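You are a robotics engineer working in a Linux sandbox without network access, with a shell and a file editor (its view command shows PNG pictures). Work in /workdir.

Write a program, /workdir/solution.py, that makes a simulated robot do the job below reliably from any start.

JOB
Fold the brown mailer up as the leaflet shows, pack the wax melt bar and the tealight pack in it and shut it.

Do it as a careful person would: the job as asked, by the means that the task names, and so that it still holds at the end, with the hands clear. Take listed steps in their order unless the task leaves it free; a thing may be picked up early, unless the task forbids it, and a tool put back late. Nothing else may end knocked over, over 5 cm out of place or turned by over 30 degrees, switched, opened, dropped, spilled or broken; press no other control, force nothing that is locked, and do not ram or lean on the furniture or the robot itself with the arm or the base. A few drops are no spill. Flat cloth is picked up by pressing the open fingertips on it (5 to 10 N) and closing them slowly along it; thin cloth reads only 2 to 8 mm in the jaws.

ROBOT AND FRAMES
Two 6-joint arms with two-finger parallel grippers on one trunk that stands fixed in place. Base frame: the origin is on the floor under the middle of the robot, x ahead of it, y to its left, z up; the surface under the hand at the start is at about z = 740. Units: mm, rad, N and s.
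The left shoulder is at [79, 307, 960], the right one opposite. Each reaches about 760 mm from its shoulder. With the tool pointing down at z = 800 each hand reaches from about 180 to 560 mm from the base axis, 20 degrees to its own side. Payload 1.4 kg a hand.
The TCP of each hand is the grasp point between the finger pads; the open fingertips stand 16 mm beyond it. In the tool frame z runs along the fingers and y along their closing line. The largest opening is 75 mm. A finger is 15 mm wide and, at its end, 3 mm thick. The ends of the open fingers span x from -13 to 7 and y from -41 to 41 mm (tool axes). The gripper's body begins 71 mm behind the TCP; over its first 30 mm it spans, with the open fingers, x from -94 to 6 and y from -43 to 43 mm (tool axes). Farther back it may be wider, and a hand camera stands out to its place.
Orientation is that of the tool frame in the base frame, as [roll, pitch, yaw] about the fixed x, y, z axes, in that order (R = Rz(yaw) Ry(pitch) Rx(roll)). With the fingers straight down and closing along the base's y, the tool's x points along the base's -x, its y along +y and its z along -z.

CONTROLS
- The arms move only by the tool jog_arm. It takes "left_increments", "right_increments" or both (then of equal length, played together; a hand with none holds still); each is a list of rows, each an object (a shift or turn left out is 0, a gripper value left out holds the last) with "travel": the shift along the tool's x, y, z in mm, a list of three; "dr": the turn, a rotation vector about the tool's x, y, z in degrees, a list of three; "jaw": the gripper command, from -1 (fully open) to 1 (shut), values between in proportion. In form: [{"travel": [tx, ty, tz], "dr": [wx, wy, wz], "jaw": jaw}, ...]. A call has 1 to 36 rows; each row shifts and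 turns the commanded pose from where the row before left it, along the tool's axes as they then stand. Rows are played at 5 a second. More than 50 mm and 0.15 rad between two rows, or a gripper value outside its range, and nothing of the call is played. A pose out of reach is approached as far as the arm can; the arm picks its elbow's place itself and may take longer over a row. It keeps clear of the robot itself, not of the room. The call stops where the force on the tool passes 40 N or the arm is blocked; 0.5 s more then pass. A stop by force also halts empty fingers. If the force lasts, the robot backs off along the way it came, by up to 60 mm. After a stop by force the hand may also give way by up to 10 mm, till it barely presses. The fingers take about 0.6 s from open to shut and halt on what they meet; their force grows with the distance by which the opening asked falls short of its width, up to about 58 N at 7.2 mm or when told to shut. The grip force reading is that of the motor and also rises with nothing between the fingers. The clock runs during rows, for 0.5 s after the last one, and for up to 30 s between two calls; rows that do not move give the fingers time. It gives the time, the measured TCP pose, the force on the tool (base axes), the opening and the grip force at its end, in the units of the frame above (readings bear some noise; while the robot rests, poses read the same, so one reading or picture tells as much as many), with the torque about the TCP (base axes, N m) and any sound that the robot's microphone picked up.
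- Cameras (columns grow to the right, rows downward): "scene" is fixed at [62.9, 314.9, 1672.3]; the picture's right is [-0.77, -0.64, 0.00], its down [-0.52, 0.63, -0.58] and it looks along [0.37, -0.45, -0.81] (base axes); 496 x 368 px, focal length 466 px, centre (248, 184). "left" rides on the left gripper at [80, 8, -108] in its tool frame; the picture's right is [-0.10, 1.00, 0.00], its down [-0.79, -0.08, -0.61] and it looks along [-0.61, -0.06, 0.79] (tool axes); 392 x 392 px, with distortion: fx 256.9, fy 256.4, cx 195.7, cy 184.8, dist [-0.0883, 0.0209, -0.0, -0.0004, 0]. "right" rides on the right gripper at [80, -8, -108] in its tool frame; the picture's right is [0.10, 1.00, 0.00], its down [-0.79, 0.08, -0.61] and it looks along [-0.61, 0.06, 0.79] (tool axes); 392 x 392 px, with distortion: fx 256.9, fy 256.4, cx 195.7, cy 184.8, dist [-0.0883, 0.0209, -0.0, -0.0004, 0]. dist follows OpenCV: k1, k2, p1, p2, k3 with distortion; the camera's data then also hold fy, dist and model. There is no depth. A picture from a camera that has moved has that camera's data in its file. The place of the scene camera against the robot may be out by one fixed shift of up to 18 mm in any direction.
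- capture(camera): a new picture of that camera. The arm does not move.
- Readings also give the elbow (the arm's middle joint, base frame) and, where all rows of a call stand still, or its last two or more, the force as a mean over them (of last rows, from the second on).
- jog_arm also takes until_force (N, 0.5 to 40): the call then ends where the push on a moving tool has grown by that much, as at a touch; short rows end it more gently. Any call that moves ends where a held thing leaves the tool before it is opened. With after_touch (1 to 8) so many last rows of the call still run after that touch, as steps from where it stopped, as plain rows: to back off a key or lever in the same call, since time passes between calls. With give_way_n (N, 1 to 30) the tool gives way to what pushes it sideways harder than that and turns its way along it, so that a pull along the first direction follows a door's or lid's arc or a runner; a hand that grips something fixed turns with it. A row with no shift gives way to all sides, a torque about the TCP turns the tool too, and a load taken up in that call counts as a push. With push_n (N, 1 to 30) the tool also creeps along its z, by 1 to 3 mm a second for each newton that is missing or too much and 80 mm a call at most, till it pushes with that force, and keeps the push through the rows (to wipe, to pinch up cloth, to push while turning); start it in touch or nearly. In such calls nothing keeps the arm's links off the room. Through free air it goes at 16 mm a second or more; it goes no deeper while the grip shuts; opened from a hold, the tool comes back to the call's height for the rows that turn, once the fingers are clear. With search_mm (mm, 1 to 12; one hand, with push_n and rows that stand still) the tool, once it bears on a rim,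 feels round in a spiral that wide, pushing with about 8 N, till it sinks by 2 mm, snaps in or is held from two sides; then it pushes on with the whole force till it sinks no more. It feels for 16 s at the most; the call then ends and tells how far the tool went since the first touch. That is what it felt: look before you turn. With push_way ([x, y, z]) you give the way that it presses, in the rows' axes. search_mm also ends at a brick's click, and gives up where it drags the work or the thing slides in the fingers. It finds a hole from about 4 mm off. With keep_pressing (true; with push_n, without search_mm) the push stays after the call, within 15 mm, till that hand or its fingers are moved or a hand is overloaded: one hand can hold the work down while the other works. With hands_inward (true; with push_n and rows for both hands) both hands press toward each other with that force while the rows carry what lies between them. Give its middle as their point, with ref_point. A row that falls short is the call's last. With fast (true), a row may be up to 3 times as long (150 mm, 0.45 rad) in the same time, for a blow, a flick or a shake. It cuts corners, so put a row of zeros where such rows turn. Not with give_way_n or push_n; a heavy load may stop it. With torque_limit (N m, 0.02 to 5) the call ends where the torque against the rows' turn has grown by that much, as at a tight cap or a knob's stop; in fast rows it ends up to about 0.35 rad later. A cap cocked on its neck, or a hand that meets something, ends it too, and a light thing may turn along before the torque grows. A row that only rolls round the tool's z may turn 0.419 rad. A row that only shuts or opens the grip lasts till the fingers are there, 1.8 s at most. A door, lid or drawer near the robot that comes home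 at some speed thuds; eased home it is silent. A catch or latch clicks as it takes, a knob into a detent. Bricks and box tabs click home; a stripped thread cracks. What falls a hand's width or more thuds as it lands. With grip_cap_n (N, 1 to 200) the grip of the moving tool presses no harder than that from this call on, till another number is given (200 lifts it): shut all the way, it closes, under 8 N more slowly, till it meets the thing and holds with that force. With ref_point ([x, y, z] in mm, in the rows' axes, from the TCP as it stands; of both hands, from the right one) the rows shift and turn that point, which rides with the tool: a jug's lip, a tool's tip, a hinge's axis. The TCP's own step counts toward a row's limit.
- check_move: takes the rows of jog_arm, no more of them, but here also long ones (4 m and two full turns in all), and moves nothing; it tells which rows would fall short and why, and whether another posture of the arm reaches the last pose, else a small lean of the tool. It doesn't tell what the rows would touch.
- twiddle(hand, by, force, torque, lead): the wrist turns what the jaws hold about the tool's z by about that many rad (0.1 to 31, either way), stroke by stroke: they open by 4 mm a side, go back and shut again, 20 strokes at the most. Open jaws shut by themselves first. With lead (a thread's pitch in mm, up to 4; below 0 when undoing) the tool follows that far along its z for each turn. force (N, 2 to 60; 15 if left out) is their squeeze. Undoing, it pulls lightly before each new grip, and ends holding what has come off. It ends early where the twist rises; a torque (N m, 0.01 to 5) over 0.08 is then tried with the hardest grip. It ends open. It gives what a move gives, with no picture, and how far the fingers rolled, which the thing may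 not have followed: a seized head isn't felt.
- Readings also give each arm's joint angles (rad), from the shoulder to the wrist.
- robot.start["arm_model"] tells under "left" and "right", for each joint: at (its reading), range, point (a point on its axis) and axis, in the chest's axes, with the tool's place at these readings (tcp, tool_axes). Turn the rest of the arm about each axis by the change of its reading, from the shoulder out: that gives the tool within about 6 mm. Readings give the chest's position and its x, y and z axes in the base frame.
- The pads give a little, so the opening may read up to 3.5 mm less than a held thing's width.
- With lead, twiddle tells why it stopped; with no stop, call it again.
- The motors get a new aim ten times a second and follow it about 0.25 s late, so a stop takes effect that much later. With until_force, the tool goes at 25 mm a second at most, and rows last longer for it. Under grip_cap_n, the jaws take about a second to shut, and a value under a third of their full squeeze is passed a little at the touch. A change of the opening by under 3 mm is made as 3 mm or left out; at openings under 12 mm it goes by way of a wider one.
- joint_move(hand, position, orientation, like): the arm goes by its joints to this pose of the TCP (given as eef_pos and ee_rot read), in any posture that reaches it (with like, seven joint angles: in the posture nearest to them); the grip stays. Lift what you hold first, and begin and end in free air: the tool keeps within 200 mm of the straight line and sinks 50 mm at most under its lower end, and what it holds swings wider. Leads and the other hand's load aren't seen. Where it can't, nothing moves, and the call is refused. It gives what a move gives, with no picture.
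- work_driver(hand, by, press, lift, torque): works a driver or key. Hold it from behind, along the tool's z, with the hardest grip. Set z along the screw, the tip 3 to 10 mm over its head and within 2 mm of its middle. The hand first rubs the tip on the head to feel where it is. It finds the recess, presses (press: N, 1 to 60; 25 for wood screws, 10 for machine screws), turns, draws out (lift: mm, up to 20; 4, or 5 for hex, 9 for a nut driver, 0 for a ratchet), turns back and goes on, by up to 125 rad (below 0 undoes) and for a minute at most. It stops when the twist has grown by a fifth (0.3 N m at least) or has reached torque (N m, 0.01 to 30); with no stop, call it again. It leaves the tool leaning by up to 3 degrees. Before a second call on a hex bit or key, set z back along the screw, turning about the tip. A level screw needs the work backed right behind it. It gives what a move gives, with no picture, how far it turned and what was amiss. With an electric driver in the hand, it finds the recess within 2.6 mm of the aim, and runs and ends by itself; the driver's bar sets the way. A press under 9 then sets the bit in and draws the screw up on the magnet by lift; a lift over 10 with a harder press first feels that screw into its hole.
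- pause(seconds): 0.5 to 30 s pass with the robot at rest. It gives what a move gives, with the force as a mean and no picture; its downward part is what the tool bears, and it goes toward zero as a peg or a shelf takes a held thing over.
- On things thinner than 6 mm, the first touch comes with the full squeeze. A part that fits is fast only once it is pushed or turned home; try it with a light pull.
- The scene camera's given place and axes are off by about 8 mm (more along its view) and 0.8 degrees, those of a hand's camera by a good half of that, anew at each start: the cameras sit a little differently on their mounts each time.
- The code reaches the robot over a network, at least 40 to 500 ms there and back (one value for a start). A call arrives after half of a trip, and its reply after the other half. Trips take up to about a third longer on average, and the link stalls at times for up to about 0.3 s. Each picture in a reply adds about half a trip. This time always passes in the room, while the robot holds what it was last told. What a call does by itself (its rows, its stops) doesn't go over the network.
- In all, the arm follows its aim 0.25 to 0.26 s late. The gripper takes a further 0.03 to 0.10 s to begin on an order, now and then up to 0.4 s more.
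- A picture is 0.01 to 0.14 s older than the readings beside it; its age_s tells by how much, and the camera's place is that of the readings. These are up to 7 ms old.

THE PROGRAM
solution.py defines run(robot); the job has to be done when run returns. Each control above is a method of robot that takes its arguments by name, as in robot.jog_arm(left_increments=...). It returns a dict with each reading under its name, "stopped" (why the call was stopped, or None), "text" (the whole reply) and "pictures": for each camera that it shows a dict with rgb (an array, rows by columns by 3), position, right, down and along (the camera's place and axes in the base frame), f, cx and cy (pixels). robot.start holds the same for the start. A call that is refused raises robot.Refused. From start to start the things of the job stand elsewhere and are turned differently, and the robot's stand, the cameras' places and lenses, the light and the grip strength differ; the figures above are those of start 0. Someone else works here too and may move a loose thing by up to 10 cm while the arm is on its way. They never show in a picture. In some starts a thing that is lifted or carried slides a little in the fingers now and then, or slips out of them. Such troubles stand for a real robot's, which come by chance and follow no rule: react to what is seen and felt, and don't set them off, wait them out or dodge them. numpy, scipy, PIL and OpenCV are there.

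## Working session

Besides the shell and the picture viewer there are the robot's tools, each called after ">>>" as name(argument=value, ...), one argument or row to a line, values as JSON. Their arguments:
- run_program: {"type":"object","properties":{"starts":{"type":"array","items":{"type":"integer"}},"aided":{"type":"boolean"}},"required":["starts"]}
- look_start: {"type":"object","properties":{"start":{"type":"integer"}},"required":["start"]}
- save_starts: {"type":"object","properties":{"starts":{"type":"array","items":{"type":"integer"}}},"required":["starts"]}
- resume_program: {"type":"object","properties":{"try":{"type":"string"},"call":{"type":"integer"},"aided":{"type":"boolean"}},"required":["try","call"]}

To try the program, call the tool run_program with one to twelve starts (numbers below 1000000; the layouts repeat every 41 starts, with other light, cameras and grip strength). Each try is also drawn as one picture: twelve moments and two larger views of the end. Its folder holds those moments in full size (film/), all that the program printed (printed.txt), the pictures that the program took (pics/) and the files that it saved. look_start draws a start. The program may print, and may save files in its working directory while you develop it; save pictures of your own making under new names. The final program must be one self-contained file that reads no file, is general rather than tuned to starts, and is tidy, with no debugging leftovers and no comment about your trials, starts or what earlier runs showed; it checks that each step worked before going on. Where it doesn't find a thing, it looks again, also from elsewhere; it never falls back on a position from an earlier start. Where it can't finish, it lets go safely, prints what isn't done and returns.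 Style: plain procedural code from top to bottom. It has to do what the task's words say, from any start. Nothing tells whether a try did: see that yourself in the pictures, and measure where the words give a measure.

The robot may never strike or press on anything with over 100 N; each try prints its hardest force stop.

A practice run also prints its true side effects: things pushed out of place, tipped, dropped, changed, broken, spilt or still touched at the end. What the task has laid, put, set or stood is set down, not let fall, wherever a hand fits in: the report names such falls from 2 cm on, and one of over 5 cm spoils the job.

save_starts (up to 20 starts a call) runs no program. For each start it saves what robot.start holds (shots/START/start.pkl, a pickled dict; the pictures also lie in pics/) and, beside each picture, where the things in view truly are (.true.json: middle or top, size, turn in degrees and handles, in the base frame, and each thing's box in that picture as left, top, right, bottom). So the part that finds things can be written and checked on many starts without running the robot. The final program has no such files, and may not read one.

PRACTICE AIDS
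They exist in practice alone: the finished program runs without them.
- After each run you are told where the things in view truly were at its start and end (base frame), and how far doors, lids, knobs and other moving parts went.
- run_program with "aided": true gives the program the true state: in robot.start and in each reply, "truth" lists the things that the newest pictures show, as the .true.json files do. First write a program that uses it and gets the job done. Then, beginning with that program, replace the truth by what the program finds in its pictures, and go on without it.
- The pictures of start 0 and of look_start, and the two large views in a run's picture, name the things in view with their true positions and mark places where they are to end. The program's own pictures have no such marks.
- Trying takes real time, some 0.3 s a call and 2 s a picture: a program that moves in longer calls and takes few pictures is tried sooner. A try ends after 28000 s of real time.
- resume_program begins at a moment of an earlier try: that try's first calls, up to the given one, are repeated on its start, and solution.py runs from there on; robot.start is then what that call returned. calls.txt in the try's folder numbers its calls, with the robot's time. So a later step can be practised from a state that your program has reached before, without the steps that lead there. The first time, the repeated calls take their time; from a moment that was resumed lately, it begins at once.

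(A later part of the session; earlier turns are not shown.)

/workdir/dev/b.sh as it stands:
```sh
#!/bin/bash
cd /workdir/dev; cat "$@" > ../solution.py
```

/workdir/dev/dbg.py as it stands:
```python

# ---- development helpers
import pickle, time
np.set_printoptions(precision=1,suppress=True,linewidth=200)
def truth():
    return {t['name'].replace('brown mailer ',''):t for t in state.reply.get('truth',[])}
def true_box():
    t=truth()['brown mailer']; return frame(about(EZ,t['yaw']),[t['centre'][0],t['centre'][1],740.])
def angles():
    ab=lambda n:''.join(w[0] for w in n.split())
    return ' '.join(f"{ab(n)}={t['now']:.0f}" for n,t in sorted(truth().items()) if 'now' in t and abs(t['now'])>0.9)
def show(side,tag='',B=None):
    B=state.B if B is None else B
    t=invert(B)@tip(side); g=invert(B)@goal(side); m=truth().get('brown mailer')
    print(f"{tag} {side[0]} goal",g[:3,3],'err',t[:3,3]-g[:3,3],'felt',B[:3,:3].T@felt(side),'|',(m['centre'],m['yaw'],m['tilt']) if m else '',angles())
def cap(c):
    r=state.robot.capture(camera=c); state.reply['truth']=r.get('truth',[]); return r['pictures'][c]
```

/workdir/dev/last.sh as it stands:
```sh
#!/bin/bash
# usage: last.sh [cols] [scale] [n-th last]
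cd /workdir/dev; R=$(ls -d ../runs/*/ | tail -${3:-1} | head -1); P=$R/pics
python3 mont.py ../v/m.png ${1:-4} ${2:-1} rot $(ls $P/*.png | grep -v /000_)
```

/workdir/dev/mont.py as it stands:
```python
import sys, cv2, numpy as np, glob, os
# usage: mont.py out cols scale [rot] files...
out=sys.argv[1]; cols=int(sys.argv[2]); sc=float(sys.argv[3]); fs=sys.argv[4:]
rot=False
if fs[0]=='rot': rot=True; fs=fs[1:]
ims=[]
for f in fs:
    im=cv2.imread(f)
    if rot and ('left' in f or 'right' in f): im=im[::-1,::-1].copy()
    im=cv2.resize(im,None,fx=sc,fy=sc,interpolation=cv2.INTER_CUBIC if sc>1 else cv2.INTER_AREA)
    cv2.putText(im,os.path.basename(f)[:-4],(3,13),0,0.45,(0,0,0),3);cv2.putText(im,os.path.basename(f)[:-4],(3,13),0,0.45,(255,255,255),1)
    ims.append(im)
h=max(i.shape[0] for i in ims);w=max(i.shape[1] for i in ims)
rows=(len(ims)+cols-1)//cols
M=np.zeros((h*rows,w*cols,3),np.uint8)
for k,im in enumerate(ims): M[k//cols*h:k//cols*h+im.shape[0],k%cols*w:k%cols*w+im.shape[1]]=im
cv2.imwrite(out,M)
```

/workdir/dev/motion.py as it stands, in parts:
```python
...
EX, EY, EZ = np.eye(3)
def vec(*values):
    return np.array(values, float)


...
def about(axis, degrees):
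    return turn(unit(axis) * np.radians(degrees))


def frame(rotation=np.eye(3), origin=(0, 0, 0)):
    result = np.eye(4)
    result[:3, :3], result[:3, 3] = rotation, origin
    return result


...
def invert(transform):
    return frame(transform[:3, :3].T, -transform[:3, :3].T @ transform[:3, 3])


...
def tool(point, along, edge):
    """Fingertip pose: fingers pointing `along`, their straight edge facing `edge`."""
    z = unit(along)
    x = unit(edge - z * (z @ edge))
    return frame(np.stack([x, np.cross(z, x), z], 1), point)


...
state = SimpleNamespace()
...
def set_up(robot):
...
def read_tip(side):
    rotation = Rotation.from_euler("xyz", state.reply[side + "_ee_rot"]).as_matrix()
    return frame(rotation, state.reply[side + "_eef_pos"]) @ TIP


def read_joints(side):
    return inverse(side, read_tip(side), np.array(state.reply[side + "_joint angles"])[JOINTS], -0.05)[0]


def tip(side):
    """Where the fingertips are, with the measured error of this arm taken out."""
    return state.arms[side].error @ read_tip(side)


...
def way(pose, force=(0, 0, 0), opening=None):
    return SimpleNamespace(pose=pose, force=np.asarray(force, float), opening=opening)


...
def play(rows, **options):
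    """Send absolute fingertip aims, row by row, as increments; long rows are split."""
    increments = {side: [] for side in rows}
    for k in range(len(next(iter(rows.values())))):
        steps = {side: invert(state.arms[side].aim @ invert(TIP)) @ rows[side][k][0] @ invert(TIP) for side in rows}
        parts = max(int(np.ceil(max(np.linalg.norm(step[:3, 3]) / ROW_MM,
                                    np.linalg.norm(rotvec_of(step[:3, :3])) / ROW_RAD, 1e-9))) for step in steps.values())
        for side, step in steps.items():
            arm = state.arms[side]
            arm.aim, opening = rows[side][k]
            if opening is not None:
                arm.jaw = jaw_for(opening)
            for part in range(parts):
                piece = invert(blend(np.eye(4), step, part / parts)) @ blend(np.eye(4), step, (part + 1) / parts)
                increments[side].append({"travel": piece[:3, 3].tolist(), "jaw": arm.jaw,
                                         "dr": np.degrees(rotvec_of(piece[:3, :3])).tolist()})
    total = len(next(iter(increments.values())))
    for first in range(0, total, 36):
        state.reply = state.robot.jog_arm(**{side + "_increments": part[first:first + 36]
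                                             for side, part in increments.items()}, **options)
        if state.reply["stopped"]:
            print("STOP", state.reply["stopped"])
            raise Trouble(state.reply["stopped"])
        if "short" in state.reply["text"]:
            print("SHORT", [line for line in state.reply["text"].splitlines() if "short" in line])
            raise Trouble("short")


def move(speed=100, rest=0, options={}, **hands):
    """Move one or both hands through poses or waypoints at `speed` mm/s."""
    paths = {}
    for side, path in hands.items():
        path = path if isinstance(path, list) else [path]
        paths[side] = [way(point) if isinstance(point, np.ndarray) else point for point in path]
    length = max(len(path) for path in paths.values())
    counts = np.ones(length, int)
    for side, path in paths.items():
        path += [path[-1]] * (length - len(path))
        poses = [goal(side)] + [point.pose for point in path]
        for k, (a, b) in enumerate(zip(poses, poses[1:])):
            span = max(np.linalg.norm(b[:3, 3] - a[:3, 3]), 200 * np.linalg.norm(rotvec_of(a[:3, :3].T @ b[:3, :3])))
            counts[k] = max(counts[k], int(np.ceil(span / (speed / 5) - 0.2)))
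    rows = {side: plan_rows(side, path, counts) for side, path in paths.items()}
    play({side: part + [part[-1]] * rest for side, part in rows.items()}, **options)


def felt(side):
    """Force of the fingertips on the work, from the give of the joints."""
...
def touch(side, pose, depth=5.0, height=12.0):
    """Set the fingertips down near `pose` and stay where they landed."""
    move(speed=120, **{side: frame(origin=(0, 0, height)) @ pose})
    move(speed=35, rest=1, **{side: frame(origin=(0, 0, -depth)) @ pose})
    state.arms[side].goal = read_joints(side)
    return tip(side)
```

>>> run_program(
  starts=[9],
  aided=true,
)

```text
start 9: the program ran to its end; ended at 22 s after 12 calls; force stops 0; side effects: order box is still touched; order box right inner is still touched; picture: runs/015_start9/film.png
truly, at the start (base frame, mm): brown mailer middle [360.0, -29.0, 741.0], turned -89.0 degrees; wax melt bar middle [401.0, 260.0, 749.0], turned -82.0 degrees; brown mailer inside top [364.0, -29.0, 743.0], turned -89.0 degrees; tealight pack middle [421.0, -362.0, 749.0], turned -75.0 degrees; brown mailer left front ear middle [277.0, 77.0, 741.0], turned to -0.0 degrees (shut 90.0, open 0.0); brown mailer front wall middle [277.0, -30.0, 741.0], turned to 0.0 degrees (shut 90.0, open 0.0); brown mailer left outer wall middle [359.0, 91.0, 741.0], turned to -0.0 degrees (shut 90.0, open 0.0); brown mailer left wall top middle [358.0, 126.0, 741.0], turned to -0.0 degrees (shut 90.0, open 0.0); brown mailer left inner wall middle [358.0, 159.0, 741.0], turned to -0.0 degrees (shut 90.0, open 0.0); brown mailer left back ear middle [440.0, 79.0, 741.0], turned to 0.0 degrees (shut 90.0, open 0.0); brown mailer right front ear middle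 [280.0, -138.0, 741.0], turned to -0.0 degrees (shut 90.0, open 0.0); brown mailer back wall middle [443.0, -28.0, 741.0], turned to -0.0 degrees (shut 90.0, open 0.0); brown mailer right outer wall middle [362.0, -149.0, 741.0], turned to -0.0 degrees (shut 90.0, open 0.0); brown mailer left lid wing middle [523.0, 73.0, 741.0], turned to 0.0 degrees (shut 90.0, open 0.0); brown mailer right wall top middle [362.0, -184.0, 741.0], turned to -0.0 degrees (shut 90.0, open 0.0); brown mailer right back ear middle [443.0, -136.0, 741.0], turned to 0.0 degrees (shut 90.0, open 0.0)
truly, at the end (base frame, mm): brown mailer middle [358.0, -29.0, 741.0], turned -91.0 degrees; wax melt bar middle [401.0, 260.0, 749.0], turned -82.0 degrees; brown mailer inside top [362.0, -29.0, 743.0], turned -91.0 degrees; tealight pack middle [421.0, -362.0, 749.0], turned -75.0 degrees; brown mailer right inner wall middle [355.0, -217.0, 742.0], turned to 0.0 degrees (shut 90.0, open 0.0); brown mailer right wall top middle [356.0, -184.0, 742.0], turned to 0.0 degrees (shut 90.0, open 0.0); brown mailer left outer wall middle [360.0, 91.0, 742.0], turned to 0.0 degrees (shut 90.0, open 0.0); brown mailer front wall middle [276.0, -27.0, 742.0], turned to 0.0 degrees (shut 90.0, open 0.0); brown mailer left front ear middle [278.0, 80.0, 742.0], turned to 0.0 degrees (shut 90.0, open 0.0); brown mailer back wall middle [441.0, -30.0, 742.0], turned to 0.0 degrees (shut 90.0, open 0.0); brown mailer right outer wall middle [356.0, -149.0, 742.0], turned to 0.0 degrees (shut 90.0, open 0.0); brown mailer left back ear middle [441.0, 78.0, 742.0], turned to 0.0 degrees (shut 90.0, open 0.0); brown mailer left wall top middle [361.0, 126.0, 742.0], turned to -0.0 degrees (shut 90.0, open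 0.0); brown mailer right back ear middle [438.0, -137.0, 742.0], turned to 0.1 degrees (shut 90.0, open 0.0); brown mailer left inner wall middle [361.0, 160.0, 742.0], turned to -0.0 degrees (shut 90.0, open 0.0); brown mailer right front ear middle [275.0, -135.0, 742.0], turned to 0.0 degrees (shut 90.0, open 0.0)
truly, parts that move: brown mailer left front ear turns from 90 (shut) to 0 (open) degrees: -0 at the start, -0 to -0 on the way, 0 at the end; brown mailer front wall turns from 90 (shut) to 0 (open) degrees: 0 at the start, 0 to 0 on the way, 0 at the end; brown mailer left outer wall turns from 90 (shut) to 0 (open) degrees: -0 at the start, -0 to -0 on the way, 0 at the end; brown mailer left wall top turns from 90 (shut) to 0 (open) degrees: -0 at the start, -0 to -0 on the way, -0 at the end; brown mailer left inner wall turns from 90 (shut) to 0 (open) degrees: -0 at the start, -0 to -0 on the way, -0 at the end; brown mailer left back ear turns from 90 (shut) to 0 (open) degrees: 0 at the start, 0 to 0 on the way, 0 at the end; brown mailer right front ear turns from 90 (shut) to 0 (open) degrees: -0 at the start, -0 to -0 on the way, 0 at the end; brown mailer back wall turns from 90 (shut) to 0 (open) degrees: -0 at the start, -0 to -0 on the way, 0 at the end
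 l goal [-30.3  -1.2   6. ] err [-0.4 -1.6 -1.3] felt [  0.8   0.5 -15.7] | ([360.0, -29.0, 741.0], -89.0, 0) 
touch r goal [240.4  -1.6   0.2] err [ 0.  0. -0.] felt [ -1.3   1.2 -10. ] | ([360.0, -29.0, 741.0], -89.0, 0) 
edge r goal [220.3  -0.    0.2] err [9.9 0.8 0.1] felt [-3.8  0.8 -6.4] | ([360.0, -29.0, 741.0], -89.0, 0) 
edge r goal [230.2   0.8   0.4] err [-0.1 -0.1 -0.1] felt [-3.5  0.6 -6. ] | ([360.0, -29.0, 741.0], -89.0, 0) 
shut r goal [230.2   0.8   0.4] err [-3.9 -2.3 -0.1] felt [-2.8  0.8 -5.9] | ([358.0, -29.0, 741.0], -91.0, 0) 
0.0 3.2
```

```bash
cd /workdir/dev; ./last.sh 3 1.5
```

```text
(no output)
```

View /workdir/v/m.png

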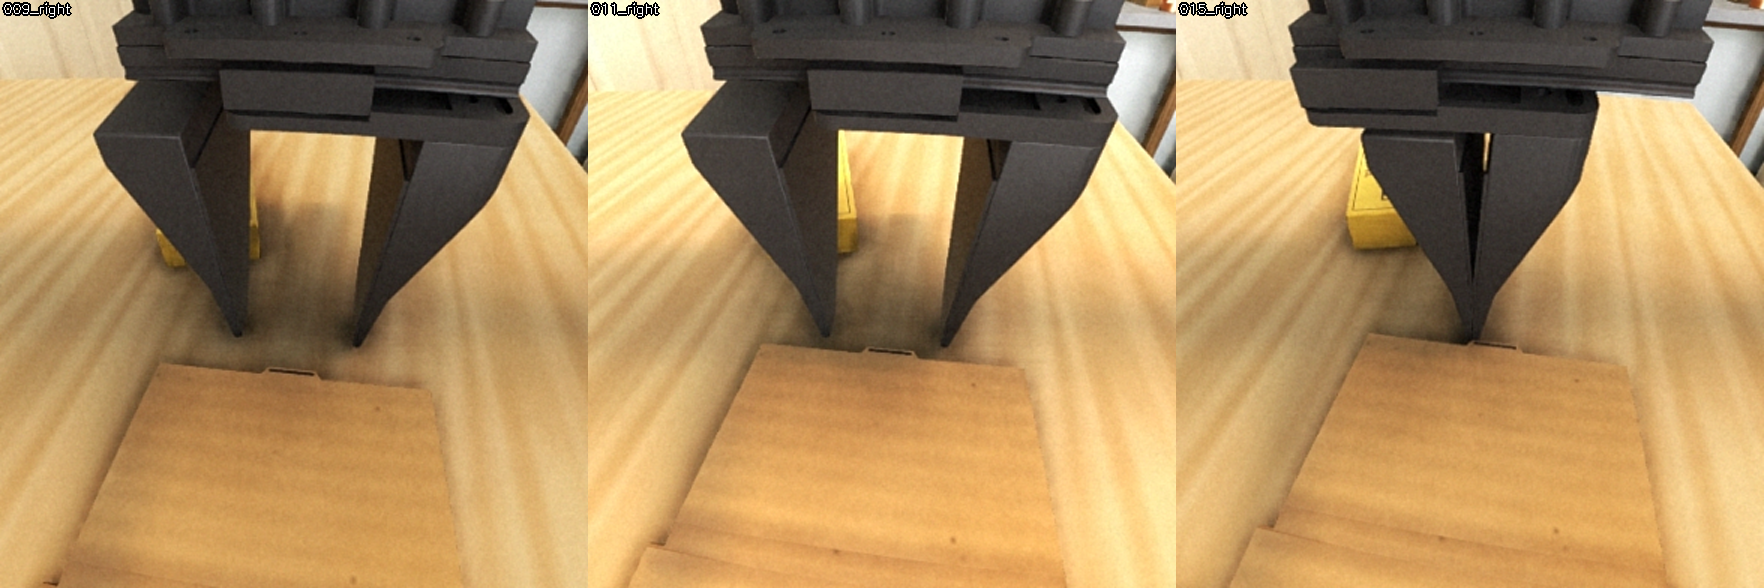

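```bash
cd /workdir/dev; cat > e10.py <<'E'
def run(robot):
    set_up(robot); B=state.B=true_box()
    T=lambda p,a,e: state.B@tool(vec(*p),vec(*a),vec(*e))
    hold=lambda z: T((-30,0,z),(0.3,0.1,-1),(-1,-0.5,0))
    S=lambda x,z,t=0,w=0: T((x+6,0,z),(-np.sin(np.radians(t)),0,-np.cos(np.radians(t))),(-1,np.radians(w),0))
    move(speed=150,left=way(hold(60),opening=0),right=way(S(235,60),opening=40))
    p=touch('left',hold(3)); move(left=way(p,(0,0,-15)),rest=2); show('left')
    for t,w in ((0,0),(0,5),(0,-5),(-5,0)):
        B=state.B=true_box()
        move(right=way(S(230,14,t,w),opening=36))
        p=touch('right',S(230,0,t,w),depth=1); show('right','touch'); z0=(invert(B)@p)[2,3]
        move(speed=15,right=[way(S(219.3-3,z0,t,w),B[:3,:3]@vec(-5,0,0))],rest=1); show('right','edge'); cap('right')
        state.arms['right'].goal=read_joints('right'); p=tip('right')
        move(right=way(p,B[:3,:3]@vec(-4,0,-2),opening=0),rest=8,options=dict(grip_cap_n=15)); show('right','shut'); print(state.reply['right_opening'],state.reply['right_finger_force']); cap('right')
        if state.reply['right_opening']>10: break
    else: return
    p=tip('right'); state.arms['right'].goal=read_joints('right')
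    for a in (5,10,20,30,45,60,0):
        R=B@frame(origin=(100,0,1.5))@frame(about(EY,-a))@frame(origin=(-100,0,-1.5))@invert(B)
        move(speed=40,right=R@p,rest=1); show('right',a); print(state.reply['right_opening'])
        if a in (20,60): cap('scene')
E
./b.sh motion.py dbg.py e10.py
```

```text
(no output)
```

>>> run_program(
  starts=[9],
  aided=true,
)

```text
start 9: the program crashed; ended at 22 s after 12 calls; force stops 0; side effects: order box is still touched; picture: runs/016_start9/film.png
truly, at the start (base frame, mm): brown mailer middle [360.0, -29.0, 741.0], turned -89.0 degrees; wax melt bar middle [401.0, 260.0, 749.0], turned -82.0 degrees; brown mailer inside top [364.0, -29.0, 743.0], turned -89.0 degrees; tealight pack middle [421.0, -362.0, 749.0], turned -75.0 degrees; brown mailer left front ear middle [277.0, 77.0, 741.0], turned to -0.0 degrees (shut 90.0, open 0.0); brown mailer front wall middle [277.0, -30.0, 741.0], turned to 0.0 degrees (shut 90.0, open 0.0); brown mailer left outer wall middle [359.0, 91.0, 741.0], turned to -0.0 degrees (shut 90.0, open 0.0); brown mailer left wall top middle [358.0, 126.0, 741.0], turned to -0.0 degrees (shut 90.0, open 0.0); brown mailer left inner wall middle [358.0, 159.0, 741.0], turned to -0.0 degrees (shut 90.0, open 0.0); brown mailer left back ear middle [440.0, 79.0, 741.0], turned to 0.0 degrees (shut 90.0, open 0.0); brown mailer right front ear middle [280.0, -138.0, 741.0], turned to -0.0 degrees (shut 90.0, open 0.0); brown mailer back wall middle [443.0, -28.0, 741.0], turned to -0.0 degrees (shut 90.0, open 0.0); brown mailer right outer wall middle [362.0, -149.0, 741.0], turned to -0.0 degrees (shut 90.0, open 0.0); brown mailer left lid wing middle [523.0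, 73.0, 741.0], turned to 0.0 degrees (shut 90.0, open 0.0); brown mailer right wall top middle [362.0, -184.0, 741.0], turned to -0.0 degrees (shut 90.0, open 0.0); brown mailer right back ear middle [443.0, -136.0, 741.0], turned to 0.0 degrees (shut 90.0, open 0.0)
truly, at the end (base frame, mm): brown mailer middle [361.0, -29.0, 741.0], turned -89.0 degrees; wax melt bar middle [401.0, 260.0, 749.0], turned -82.0 degrees; brown mailer inside top [365.0, -28.0, 743.0], turned -89.0 degrees; tealight pack middle [467.0, -325.0, 749.0], turned -77.0 degrees; brown mailer right inner wall middle [364.0, -217.0, 744.0], turned to 0.8 degrees (shut 90.0, open 0.0); brown mailer right wall top middle [363.0, -183.0, 742.0], turned to 0.9 degrees (shut 90.0, open 0.0); brown mailer left outer wall middle [358.0, 91.0, 742.0], turned to 0.0 degrees (shut 90.0, open 0.0); brown mailer front wall middle [278.0, -30.0, 742.0], turned to 0.0 degrees (shut 90.0, open 0.0); brown mailer left front ear middle [277.0, 78.0, 742.0], turned to 0.0 degrees (shut 90.0, open 0.0); brown mailer back wall middle [444.0, -27.0, 742.0], turned to 0.0 degrees (shut 90.0, open 0.0); brown mailer right outer wall middle [363.0, -149.0, 742.0], turned to 0.6 degrees (shut 90.0, open 0.0); brown mailer left back ear middle [440.0, 80.0, 742.0], turned to 0.0 degrees (shut 90.0, open 0.0); brown mailer left wall top middle [358.0, 126.0, 742.0], turned to 0.0 degrees (shut 90.0, open 0.0); brown mailer right back ear middle [444.0, -135.0, 742.0], turned to 0.0 degrees (shut 90.0, open 0.0); brown mailer right front ear middle [281.0, -137.0, 742.0], turned to 0.0 degrees (shut 90.0, open 0.0); brown mailer left inner wall middle [357.0, 160.0, 742.0], turned to -0.0 degrees (shut 90.0, open 0.0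)
truly, parts that move: brown mailer left front ear turns from 90 (shut) to 0 (open) degrees: -0 at the start, -0 to -0 on the way, 0 at the end; brown mailer front wall turns from 90 (shut) to 0 (open) degrees: 0 at the start, 0 to 0 on the way, 0 at the end; brown mailer left outer wall turns from 90 (shut) to 0 (open) degrees: -0 at the start, -0 to -0 on the way, 0 at the end; brown mailer left wall top turns from 90 (shut) to 0 (open) degrees: -0 at the start, -0 to -0 on the way, 0 at the end; brown mailer left inner wall turns from 90 (shut) to 0 (open) degrees: -0 at the start, -0 to -0 on the way, -0 at the end; brown mailer left back ear turns from 90 (shut) to 0 (open) degrees: 0 at the start, 0 to 0 on the way, 0 at the end; brown mailer right front ear turns from 90 (shut) to 0 (open) degrees: -0 at the start, -0 to -0 on the way, 0 at the end; brown mailer back wall turns from 90 (shut) to 0 (open) degrees: -0 at the start, -0 to -0 on the way, 0 at the end
 l goal [-30.8  -1.4   5.9] err [-0.8 -2.1 -1.6] felt [  0.7   0.4 -18.5] | ([360.0, -29.0, 741.0], -89.0, 0) 
touch r goal [233.9  -1.7   0.7] err [-0.  0.  0.] felt [-2.   0.9 -7.1] | ([360.0, -29.0, 741.0], -89.0, 0) 
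edge r goal [222.3  -0.    0.7] err [-0.1 -0.6  1. ] felt [-5.9  1.  -5.8] | ([360.0, -29.0, 741.0], -89.0, 0) 
shut r goal [222.2  -0.6   1.7] err [ 1.1  0.3 -0.6] felt [-4.8  0.6 -5.9] | ([361.0, -29.0, 741.0], -89.0, 0) 
17.7 11.2
STOP stopped in row 3 (right hand): the held thing left the tool; the commanded pose is now the measured one
Traceback (most recent call last):
  File "solution.py", line 270, in run
    move(speed=40,right=R@p,rest=1); show('right',a); print(state.reply['right_opening'])
    ~~~~^^^^^^^^^^^^^^^^^^^^^^^^^^^
  File "solution.py", line 214, in move
    play({side: part + [part[-1]] * rest for side, part in rows.items()}, **options)
    ~~~~^^^^^^^^^^^^^^^^^^^^^^^^^^^^^^^^^^^^^^^^^^^^^^^^^^^^^^^^^^^^^^^^^^^^^^^^^^^^
  File "solution.py", line 193, in play
    raise Trouble(state.reply["stopped"])
<run_path>.Trouble: stopped in row 3 (right hand): the held thing left the tool; the commanded pose is now the measured one
```

```bash
cd /workdir/dev; python3 - <<'E'
s=open('motion.py').read()
old=s[s.index('        if state.reply["stopped"]:\n            print("STOP"'):s.index('def move(')]
new='''        fault = state.reply["stopped"] or next((line for line in state.reply["text"].splitlines() if "short" in line), None)
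        if fault:
            print("STOP", fault)
            for side in rows:
                arm = state.arms[side]
                arm.aim, arm.goal, arm.force = read_tip(side), read_joints(side), np.zeros(3)
            return False
    return True


'''
s=s.replace(old,new).replace("    play({side: part + [part[-1]] * rest","    return play({side: part + [part[-1]] * rest")
open('motion.py','w').write(s)
s=open('dbg.py').read()
s=s.replace("{t['now']:.0f}","{t['now']:.1f}").replace(">0.9)",">0.25)")
open('dbg.py','w').write(s)
E
cat > e10.py <<'E'
def run(robot):
    set_up(robot); B=state.B=true_box()
    T=lambda p,a,e: state.B@tool(vec(*p),vec(*a),vec(*e))
    hold=lambda z: T((-30,0,z),(0.3,0.1,-1),(-1,-0.5,0))
    S=lambda x,z,t=0,w=0: T((x+6,0,z),(-np.sin(np.radians(t)),0,-np.cos(np.radians(t))),(-1,np.radians(w),0))
    move(speed=150,left=way(hold(60),opening=0),right=way(S(235,60),opening=40))
    p=touch('left',hold(3)); move(left=way(p,(0,0,-15)),rest=2); show('left')
    t=w=0
    for grip in (40,58):
        B=state.B=true_box()
        move(right=way(S(232,14,t,w),opening=36))
        p=touch('right',S(230,0,t,w),depth=1); z0=(invert(B)@p)[2,3]
        move(speed=15,right=[way(S(219.3-3,z0,t,w),B[:3,:3]@vec(-5,0,0))],rest=1); show('right','edge')
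        state.arms['right'].goal=read_joints('right'); p=tip('right')
        move(right=way(p,B[:3,:3]@vec(-4,0,-2),opening=0),rest=8,options=dict(grip_cap_n=grip)); print(state.reply['right_opening'],state.reply['right_finger_force'])
        if state.reply['right_opening']<10: continue
        p=tip('right'); state.arms['right'].goal=read_joints('right')
        for a in (3,6,10,15,20,30,45,60,0):
            R=B@frame(origin=(115,0,1.5))@frame(about(EY,-a))@frame(origin=(-115,0,-1.5))@invert(B)
            ok=move(speed=40,right=way(R@p,R[:3,:3]@B[:3,:3]@vec(-3,0,1)),rest=1); show('right',a); print(state.reply['right_opening'])
            if a in (10,30,60): cap('right')
            if not ok: break
        print(felt('left'))
        q=tip('right'); move(right=way(frame(origin=B[:3,:3]@vec(20,0,5))@q,opening=36)); print(angles())
        if ok or a>15: break
E
./b.sh motion.py dbg.py e10.py
```

```text
(no output)
```

>>> run_program(
  starts=[9],
  aided=true,
)

```text
start 9: the program ran to its end; ended at 28 s after 14 calls; force stops 0; side effects: order box is still touched; order box right inner is still touched; picture: runs/017_start9/film.png
truly, at the start (base frame, mm): brown mailer middle [360.0, -29.0, 741.0], turned -89.0 degrees; wax melt bar middle [401.0, 260.0, 749.0], turned -82.0 degrees; brown mailer inside top [364.0, -29.0, 743.0], turned -89.0 degrees; tealight pack middle [421.0, -362.0, 749.0], turned -75.0 degrees; brown mailer left front ear middle [277.0, 77.0, 741.0], turned to -0.0 degrees (shut 90.0, open 0.0); brown mailer front wall middle [277.0, -30.0, 741.0], turned to 0.0 degrees (shut 90.0, open 0.0); brown mailer left outer wall middle [359.0, 91.0, 741.0], turned to -0.0 degrees (shut 90.0, open 0.0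); brown mailer left wall top middle [358.0, 126.0, 741.0], turned to -0.0 degrees (shut 90.0, open 0.0); brown mailer left inner wall middle [358.0, 159.0, 741.0], turned to -0.0 degrees (shut 90.0, open 0.0); brown mailer left back ear middle [440.0, 79.0, 741.0], turned to 0.0 degrees (shut 90.0, open 0.0); brown mailer right front ear middle [280.0, -138.0, 741.0], turned to -0.0 degrees (shut 90.0, open 0.0); brown mailer back wall middle [443.0, -28.0, 741.0], turned to -0.0 degrees (shut 90.0, open 0.0); brown mailer right outer wall middle [362.0, -149.0, 741.0], turned to -0.0 degrees (shut 90.0, open 0.0); brown mailer left lid wing middle [523.0, 73.0, 741.0], turned to 0.0 degrees (shut 90.0, open 0.0); brown mailer right wall top middle [362.0, -184.0, 741.0], turned to -0.0 degrees (shut 90.0, open 0.0); brown mailer right back ear middle [443.0, -136.0, 741.0], turned to 0.0 degrees (shut 90.0, open 0.0)
truly, at the end (base frame, mm): brown mailer middle [362.0, -22.0, 741.0], turned -88.0 degrees; wax melt bar middle [401.0, 260.0, 749.0], turned -82.0 degrees; brown mailer inside top [366.0, -22.0, 743.0], turned -88.0 degrees; tealight pack middle [421.0, -362.0, 749.0], turned -75.0 degrees; brown mailer right inner wall middle [367.0, -211.0, 742.0], turned to 0.0 degrees (shut 90.0, open 0.0); brown mailer right wall top middle [366.0, -177.0, 742.0], turned to -0.0 degrees (shut 90.0, open 0.0); brown mailer left outer wall middle [358.0, 98.0, 742.0], turned to 0.1 degrees (shut 90.0, open 0.0); brown mailer front wall middle [279.0, -24.0, 742.0], turned to 0.1 degrees (shut 90.0, open 0.0); brown mailer left front ear middle [277.0, 83.0, 742.0], turned to 0.1 degrees (shut 90.0, open 0.0); brown mailer back wall middle [445.0, -19.0, 742.0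], turned to 0.0 degrees (shut 90.0, open 0.0); brown mailer right outer wall middle [365.0, -142.0, 742.0], turned to 0.0 degrees (shut 90.0, open 0.0); brown mailer left back ear middle [440.0, 88.0, 742.0], turned to 0.1 degrees (shut 90.0, open 0.0); brown mailer left wall top middle [357.0, 133.0, 742.0], turned to -0.0 degrees (shut 90.0, open 0.0); brown mailer right front ear middle [283.0, -132.0, 742.0], turned to 0.1 degrees (shut 90.0, open 0.0); brown mailer right back ear middle [446.0, -127.0, 742.0], turned to 0.1 degrees (shut 90.0, open 0.0); brown mailer left inner wall middle [356.0, 167.0, 742.0], turned to -0.0 degrees (shut 90.0, open 0.0)
truly, parts that move: brown mailer left front ear turns from 90 (shut) to 0 (open) degrees: -0 at the start, -0 to 0.1 on the way, 0.1 at the end; brown mailer front wall turns from 90 (shut) to 0 (open) degrees: 0 at the start, 0 to 0.1 on the way, 0.1 at the end; brown mailer left outer wall turns from 90 (shut) to 0 (open) degrees: -0 at the start, -0 to 0.1 on the way, 0.1 at the end; brown mailer left wall top turns from 90 (shut) to 0 (open) degrees: -0 at the start, -0 to -0 on the way, -0 at the end; brown mailer left inner wall turns from 90 (shut) to 0 (open) degrees: -0 at the start, -0 to -0 on the way, -0 at the end; brown mailer left back ear turns from 90 (shut) to 0 (open) degrees: 0 at the start, 0 to 0.1 on the way, 0.1 at the end; brown mailer right front ear turns from 90 (shut) to 0 (open) degrees: -0 at the start, -0 to 0.1 on the way, 0.1 at the end; brown mailer back wall turns from 90 (shut) to 0 (open) degrees: -0 at the start, -0 to -0 on the way, 0 at the end
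 l goal [-30.8  -1.4   5.9] err [-0.8 -2.1 -1.6] felt [  0.7   0.4 -18.5] | ([360.0, -29.0, 741.0], -89.0, 0) 
edge r goal [222.3  -0.    0.6] err [ 0.2 -0.4  1.3] felt [-5.8  1.2 -5.4] | ([360.0, -29.0, 741.0], -89.0, 0) 
0.0 15.1
edge r goal [222.3  -0.    0.2] err [-0.3 -1.3  1.2] felt [-6.7  1.1 -5.8] | ([360.0, -27.0, 741.0], -89.0, 0) 
0.0 38.9
```

```bash
cd /workdir/dev; cat > e11.py <<'E'
def edge_of(s='right'):
    t=truth(); a=np.radians(np.cumsum([t[f'{s} {n}']['now'] for n in ('outer wall','wall top','inner wall')])); L=vec(63.1,6.9,61.1)
    return vec(88.2+L@np.cos(a),L@np.sin(a))
def run(robot):
    set_up(robot); B=state.B=true_box()
    T=lambda p,a,e: state.B@tool(vec(*p),vec(*a),vec(*e))
    hold=lambda z: T((-30,0,z),(0.3,0.1,-1),(-1,-0.5,0))
    op=30
    move(speed=150,left=way(hold(60),opening=0),right=way(T((215,-25,60),(-.3,0,-1),(0,-1,0)),opening=op))
    p=touch('left',hold(3)); move(left=way(p,(0,0,-15)),rest=2); cap('right')
    for tilt,push in ((15,4),(15,4),(15,4),(15,4)):
        B=state.B=true_box(); W=lambda *f: B[:3,:3]@vec(*f)
        th=np.radians(tilt); a=vec(-np.sin(th),0,-np.cos(th)); n=vec(-np.cos(th),0,np.sin(th))
        S=lambda x,z: T(vec(x,-25,z)+n*op/2,a,(0,-1,0))
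        at=lambda:((invert(B)@tip('right'))[:3,3]-n*op/2)[::2]
        move(right=S(230,20))
        p=touch('right',S(230,0),depth=1); z0=at()[1]
        move(speed=15,right=[way(S(219.3-2,z0),W(-push,0,0))],rest=1); print('--',tilt,push,'edge',at(),edge_of())
        for z in range(4,61,4):
            move(speed=20,right=way(S(217.3-z*z/170,z0+z),W(-push,0,0.7)))
            q=at(); e=edge_of(); print(z,q,(B[:3,:3].T@felt('right'))[::2],e,angles())
            if q[1]-z0-e[1]>5: break
        if z==60: break
        move(speed=100,right=[S(q[0],q[1]+10),S(232,q[1]+10)]); print('res',edge_of(),angles())
    cap('right'); cap('scene')
E
./b.sh motion.py dbg.py e11.py
```

```text
(no output)
```

>>> run_program(
  starts=[9],
  aided=true,
)

```text
start 9: the program ran to its end; ended at 43 s after 36 calls; force stops 0; side effects: order box is still touched; order box right inner is still touched; picture: runs/018_start9/film.png
truly, at the start (base frame, mm): brown mailer middle [360.0, -29.0, 741.0], turned -89.0 degrees; wax melt bar middle [401.0, 260.0, 749.0], turned -82.0 degrees; brown mailer inside top [364.0, -29.0, 743.0], turned -89.0 degrees; tealight pack middle [421.0, -362.0, 749.0], turned -75.0 degrees; brown mailer left front ear middle [277.0, 77.0, 741.0], turned to -0.0 degrees (shut 90.0, open 0.0); brown mailer front wall middle [277.0, -30.0, 741.0], turned to 0.0 degrees (shut 90.0, open 0.0); brown mailer left outer wall middle [359.0, 91.0, 741.0], turned to -0.0 degrees (shut 90.0, open 0.0); brown mailer left wall top middle [358.0, 126.0, 741.0], turned to -0.0 degrees (shut 90.0, open 0.0); brown mailer left inner wall middle [358.0, 159.0, 741.0], turned to -0.0 degrees (shut 90.0, open 0.0); brown mailer left back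 ear middle [440.0, 79.0, 741.0], turned to 0.0 degrees (shut 90.0, open 0.0); brown mailer right front ear middle [280.0, -138.0, 741.0], turned to -0.0 degrees (shut 90.0, open 0.0); brown mailer back wall middle [443.0, -28.0, 741.0], turned to -0.0 degrees (shut 90.0, open 0.0); brown mailer right outer wall middle [362.0, -149.0, 741.0], turned to -0.0 degrees (shut 90.0, open 0.0); brown mailer left lid wing middle [523.0, 73.0, 741.0], turned to 0.0 degrees (shut 90.0, open 0.0); brown mailer right wall top middle [362.0, -184.0, 741.0], turned to -0.0 degrees (shut 90.0, open 0.0); brown mailer right back ear middle [443.0, -136.0, 741.0], turned to 0.0 degrees (shut 90.0, open 0.0)
truly, at the end (base frame, mm): brown mailer middle [360.0, -29.0, 741.0], turned -89.0 degrees; wax melt bar middle [401.0, 260.0, 749.0], turned -82.0 degrees; brown mailer inside top [364.0, -29.0, 743.0], turned -89.0 degrees; tealight pack middle [421.0, -362.0, 749.0], turned -75.0 degrees; brown mailer right inner wall middle [362.0, -205.0, 781.0], turned to 14.4 degrees (shut 90.0, open 0.0); brown mailer right wall top middle [362.0, -182.0, 755.0], turned to 24.1 degrees (shut 90.0, open 0.0); brown mailer left outer wall middle [359.0, 91.0, 742.0], turned to 0.0 degrees (shut 90.0, open 0.0); brown mailer front wall middle [277.0, -30.0, 742.0], turned to 0.0 degrees (shut 90.0, open 0.0); brown mailer left front ear middle [277.0, 78.0, 742.0], turned to 0.0 degrees (shut 90.0, open 0.0); brown mailer right outer wall middle [361.0, -149.0, 747.0], turned to 10.9 degrees (shut 90.0, open 0.0); brown mailer back wall middle [443.0, -28.0, 741.0], turned to 0.0 degrees (shut 90.0, open 0.0); brown mailer left back ear middle [441.0, 79.0, 742.0], turned to 0.0 degrees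 (shut 90.0, open 0.0); brown mailer left wall top middle [358.0, 126.0, 742.0], turned to -0.0 degrees (shut 90.0, open 0.0); brown mailer right front ear middle [280.0, -137.0, 742.0], turned to 0.0 degrees (shut 90.0, open 0.0); brown mailer left inner wall middle [358.0, 160.0, 742.0], turned to -0.0 degrees (shut 90.0, open 0.0); brown mailer right back ear middle [443.0, -136.0, 742.0], turned to 0.0 degrees (shut 90.0, open 0.0)
truly, parts that move: brown mailer left front ear turns from 90 (shut) to 0 (open) degrees: -0 at the start, -0 to -0 on the way, 0 at the end; brown mailer front wall turns from 90 (shut) to 0 (open) degrees: 0 at the start, 0 to 0 on the way, 0 at the end; brown mailer left outer wall turns from 90 (shut) to 0 (open) degrees: -0 at the start, -0 to -0 on the way, 0 at the end; brown mailer left wall top turns from 90 (shut) to 0 (open) degrees: -0 at the start, -0 to -0 on the way, -0 at the end; brown mailer left inner wall turns from 90 (shut) to 0 (open) degrees: -0 at the start, -0 to -0 on the way, -0 at the end; brown mailer left back ear turns from 90 (shut) to 0 (open) degrees: 0 at the start, 0 to 0 on the way, 0 at the end; brown mailer right front ear turns from 90 (shut) to 0 (open) degrees: -0 at the start, -0 to -0 on the way, 0 at the end; brown mailer back wall turns from 90 (shut) to 0 (open) degrees: -0 at the start, -0 to -0 on the way, 0 at the end
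-- 15 4 edge [214.9   2.3] [219.3   0. ]
4 [214.9   7.8] [-4.   3.1] [219.2   5.2] riw=0.7 row=1.5 rwt=0.9
8 [214.8  11. ] [-3.8  3.7] [219.    8.4] riw=1.6 row=2.0 rwt=1.8
12 [214.3  14.8] [-3.8  3.7] [218.6  12. ] riw=2.3 row=2.9 rwt=2.5
16 [213.7  18.8] [-3.8  3.6] [218.   16.1] riw=3.7 row=3.3 rwt=3.9
20 [211.5  23.4] [-3.5  3.1] [219.1   5.7] riw=1.6 row=0.9 rwt=1.6
res [219.3   1.1] riw=0.6 rwt=0.4
-- 15 4 edge [215.3   1.9] [219.3   0.9]
4 [215.2   4.9] [-2.3  4.9] [219.3   3.4] riw=0.4 row=1.1 rwt=0.4
8 [215.    9.8] [-2.5  4.1] [219.    8.4] riw=1.0 row=2.6 rwt=1.2
12 [214.5  14.1] [-2.5  3.8] [218.6  12.8] riw=2.2 row=3.3 rwt=2.5
16 [213.9  18.7] [-2.7  3.2] [217.9  17.2] riw=3.3 row=4.1 rwt=3.7
20 [213.2  22.1] [-2.6  3.6] [217.3  20.5] riw=4.3 row=4.6 rwt=4.7
24 [212.7  25.9] [-2.7  3.4] [216.4  24.6] riw=5.3 row=5.4 rwt=5.8
28 [211.4  30. ] [-2.7  3.4] [215.1  28.7] riw=7.1 row=5.5 rwt=7.6
32 [209.8  35. ] [-2.9  2.6] [213.3  33.6] riw=8.8 row=6.1 rwt=9.3
36 [208.6  39.8] [-3.2  1.8] [212.   38.1] riw=8.8 row=8.2 rwt=9.3
40 [206.8  43.5] [-3.1  2. ] [210.   42.1] riw=10.6 row=8.3 rwt=11.2
44 [204.8  47.7] [-3.1  2. ] [208.   46.4] riw=11.5 row=9.5 rwt=12.2
48 [202.1  51.7] [-3.   2.2] [205.3  50.3] riw=13.5 row=9.6 rwt=14.2
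52 [200.5  55.4] [-3.2  1.7] [203.7  53.6] riw=13.7 row=11.0 rwt=14.5
56 [196.6  60.5] [-2.9  2.1] [199.6  58.6] riw=14.4 row=11.2 rwt=19.0
60 [193.1  63.8] [-2.6  3. ] [195.9  62.2] riw=14.4 row=11.1 rwt=23.5
```

```bash
cd /workdir/dev; cat > e12.py <<'E'
def run(robot):
    set_up(robot); B=state.B=true_box()
    T=lambda p,a,e: state.B@tool(vec(*p),vec(*a),vec(*e))
    hold=lambda z: T((-45,20,z),(0.45,0.0,-1),(-1,-0.5,0))
    op=30
    move(speed=150,left=way(hold(60),opening=0),right=way(T((50,-110,60),(0,.3,-1),(1,0,0)),opening=op))
    p=touch('left',hold(3)); move(left=way(p,(0,0,-15)),rest=2); cap('right')
    wall=lambda: truth()['front wall']['now']
    for tilt,push,down in ((15,4,3),(15,4,3),(15,6,8),(8,6,8),(8,6,8),(20,6,8)):
        B=state.B=true_box(); W=lambda *f: B[:3,:3]@vec(*f)
        def S(y,z,tilt=tilt):
            th=np.radians(tilt); return T(vec(50,y,z)+vec(0,np.cos(th),np.sin(th))*op/2,vec(0,np.sin(th),-np.cos(th)),(1,0,0))
        def at():
            p=invert(B)@tip('right'); n=p[:3,1]*np.sign(p[1,1]); return (p[:3,3]-n*op/2)[1:]
        move(right=S(-125,20))
        p=touch('right',S(-125,0),depth=1); z0=at()[1]
        move(speed=15,right=[way(S(-114.4+2,z0),W(0,push,0)),way(S(-114.4+2,z0),W(0,push,-down))],rest=1); print('--',tilt,push,down,'z0 %.1f'%z0,at(),wall())
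        for z in range(3,31,3):
            move(speed=20,right=way(S(-112.4+z*z/126,z0+z),W(0,push,1.0)))
            q=at(); e=63*np.sin(np.radians(wall())); print(z,q,'%.1f'%e,end='; ')
            if q[1]-z0-e>5: break
        else: break
        move(speed=100,right=[S(q[0],q[1]+10),S(-127,q[1]+10)]); print('res',angles())
    else: return
    R=lambda a,r=55: (-51.5-r*np.cos(np.radians(a))-1.5*np.sin(np.radians(a)),1.5+r*np.sin(np.radians(a)))
    for a in (45,60,75,90,100,110,120):
        move(speed=50,right=[S(*R(a-10),tilt=30),S(*R(a),tilt=30)],rest=1); w=wall()
        move(speed=50,right=[S(*R(a-25),tilt=30)],rest=1); print(a,w,wall())
    cap('right'); cap('scene'); robot.pause(seconds=20); cap('right'); print(angles())
E
./b.sh motion.py dbg.py e12.py
```

```text
(no output)
```

>>> run_program(
  starts=[35],
  aided=true,
)

```text
start 35: the program ran to its end; ended at 57 s after 41 calls; force stops 0; side effects: order box is still touched; picture: runs/019_start35/film.png
truly, at the start (base frame, mm): brown mailer middle [486.0, 11.0, 741.0], turned -92.0 degrees; wax melt bar middle [470.0, 294.0, 749.0], turned -107.0 degrees; brown mailer inside top [490.0, 10.0, 743.0], turned -92.0 degrees; tealight pack middle [482.0, -339.0, 749.0], turned -95.0 degrees; brown mailer left front ear middle [407.0, 120.0, 741.0], turned to -0.0 degrees (shut 90.0, open 0.0); brown mailer front wall middle [403.0, 13.0, 741.0], turned to 0.0 degrees (shut 90.0, open 0.0); brown mailer left outer wall middle [489.0, 130.0, 741.0], turned to -0.0 degrees (shut 90.0, open 0.0); brown mailer left wall top middle [490.0, 165.0, 741.0], turned to -0.0 degrees (shut 90.0, open 0.0); brown mailer left inner wall middle [491.0, 199.0, 741.0], turned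 to -0.0 degrees (shut 90.0, open 0.0); brown mailer right front ear middle [401.0, -95.0, 741.0], turned to -0.0 degrees (shut 90.0, open 0.0); brown mailer left back ear middle [570.0, 116.0, 741.0], turned to 0.0 degrees (shut 90.0, open 0.0); brown mailer back wall middle [569.0, 8.0, 741.0], turned to -0.0 degrees (shut 90.0, open 0.0); brown mailer right outer wall middle [482.0, -109.0, 741.0], turned to -0.0 degrees (shut 90.0, open 0.0); brown mailer right wall top middle [481.0, -144.0, 741.0], turned to -0.0 degrees (shut 90.0, open 0.0); brown mailer right back ear middle [564.0, -99.0, 741.0], turned to 0.0 degrees (shut 90.0, open 0.0); brown mailer right inner wall middle [480.0, -178.0, 741.0], turned to -0.0 degrees (shut 90.0, open 0.0)
truly, at the end (base frame, mm): brown mailer middle [486.0, 10.0, 741.0], turned -92.0 degrees; wax melt bar middle [470.0, 294.0, 749.0], turned -107.0 degrees; brown mailer inside top [490.0, 10.0, 743.0], turned -92.0 degrees; tealight pack middle [482.0, -339.0, 749.0], turned -95.0 degrees; brown mailer front wall middle [403.0, 13.0, 742.0], turned to -0.0 degrees (shut 90.0, open 0.0); brown mailer left outer wall middle [489.0, 130.0, 742.0], turned to 0.0 degrees (shut 90.0, open 0.0); brown mailer back wall middle [569.0, 8.0, 742.0], turned to 0.0 degrees (shut 90.0, open 0.0); brown mailer left back ear middle [570.0, 116.0, 742.0], turned to 0.0 degrees (shut 90.0, open 0.0); brown mailer right front ear middle [402.0, -95.0, 742.0], turned to 0.0 degrees (shut 90.0, open 0.0); brown mailer left wall top middle [490.0, 165.0, 742.0], turned to -0.0 degrees (shut 90.0, open 0.0); brown mailer left front ear middle [407.0, 120.0, 742.0], turned to 0.0 degrees (shut 90.0, open 0.0); brown mailer left inner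 wall middle [491.0, 199.0, 742.0], turned to -0.0 degrees (shut 90.0, open 0.0); brown mailer right outer wall middle [483.0, -110.0, 742.0], turned to 0.0 degrees (shut 90.0, open 0.0); brown mailer left lid wing middle [653.0, 106.0, 742.0], turned to 0.0 degrees (shut 90.0, open 0.0); brown mailer lid middle [651.0, 6.0, 742.0], turned to -0.0 degrees (shut 90.0, open 0.0); brown mailer right wall top middle [482.0, -144.0, 742.0], turned to -0.0 degrees (shut 90.0, open 0.0)
truly, parts that move: brown mailer left front ear turns from 90 (shut) to 0 (open) degrees: -0 at the start, -0 to -0 on the way, 0 at the end; brown mailer front wall turns from 90 (shut) to 0 (open) degrees: 0 at the start, 0 to 0 on the way, -0 at the end; brown mailer left outer wall turns from 90 (shut) to 0 (open) degrees: -0 at the start, -0 to -0 on the way, 0 at the end; brown mailer left wall top turns from 90 (shut) to 0 (open) degrees: -0 at the start, -0 to -0 on the way, -0 at the end; brown mailer left inner wall turns from 90 (shut) to 0 (open) degrees: -0 at the start, -0 to -0 on the way, -0 at the end; brown mailer right front ear turns from 90 (shut) to 0 (open) degrees: -0 at the start, -0 to -0 on the way, 0 at the end; brown mailer left back ear turns from 90 (shut) to 0 (open) degrees: 0 at the start, 0 to 0 on the way, 0 at the end; brown mailer back wall turns from 90 (shut) to 0 (open) degrees: -0 at the start, -0 to -0 on the way, 0 at the end
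-- 15 4 3 z0 1.0 [-96.4   4. ] 0.0
3 [-85.6  13.1] 0.0; res 
-- 15 4 3 z0 1.3 [-94.5   4.6] -0.0
3 [-91.3   9.1] -0.0; res 
-- 15 6 8 z0 1.4 [-87.1   2.3] -0.0
3 [-78.1  16.6] -0.0; res 
-- 8 6 8 z0 1.3 [-82.4   2.7] -0.0
3 [-74.4  14.4] -0.0; res 
-- 8 6 8 z0 2.2 [-82.3   2.7] -0.0
3 [-72.8  14.5] -0.0; res 
-- 20 6 8 z0 1.6 [-91.1   2.3] -0.0
3 [-80.2  20. ] -0.0; res
```

```bash
cd /workdir/dev; python3 - <<'E'
s=open('e12.py').read()
old=s[s.index("        move(speed=15,right=[way(S(-114.4+2"):s.index("            q=at(); e=")]
new='''        move(speed=20,right=S(-114.4+10,z0-1.5),rest=1); y0=at()[0]; print('--',tilt,push,down,'z0 %.1f'%z0,at(),(B[:3,:3].T@felt('right'))[1:],end=' ')
        move(speed=20,right=way(S(y0,z0),W(0,push,-down)),rest=1); print(at())
        for z in range(3,31,3):
            move(speed=20,right=way(S(y0+z*z/126,z0+z),W(0,push,1.0)))
'''
s=s.replace(old,new).replace("((15,4,3),(15,4,3),(15,6,8),(8,6,8),(8,6,8),(20,6,8))","((12,4,3),(12,4,3),(12,6,5),(5,6,5),(5,6,5),(18,6,5))")
open('e12.py','w').write(s)
E
./b.sh motion.py dbg.py e12.py
```

```text
(no output)
```

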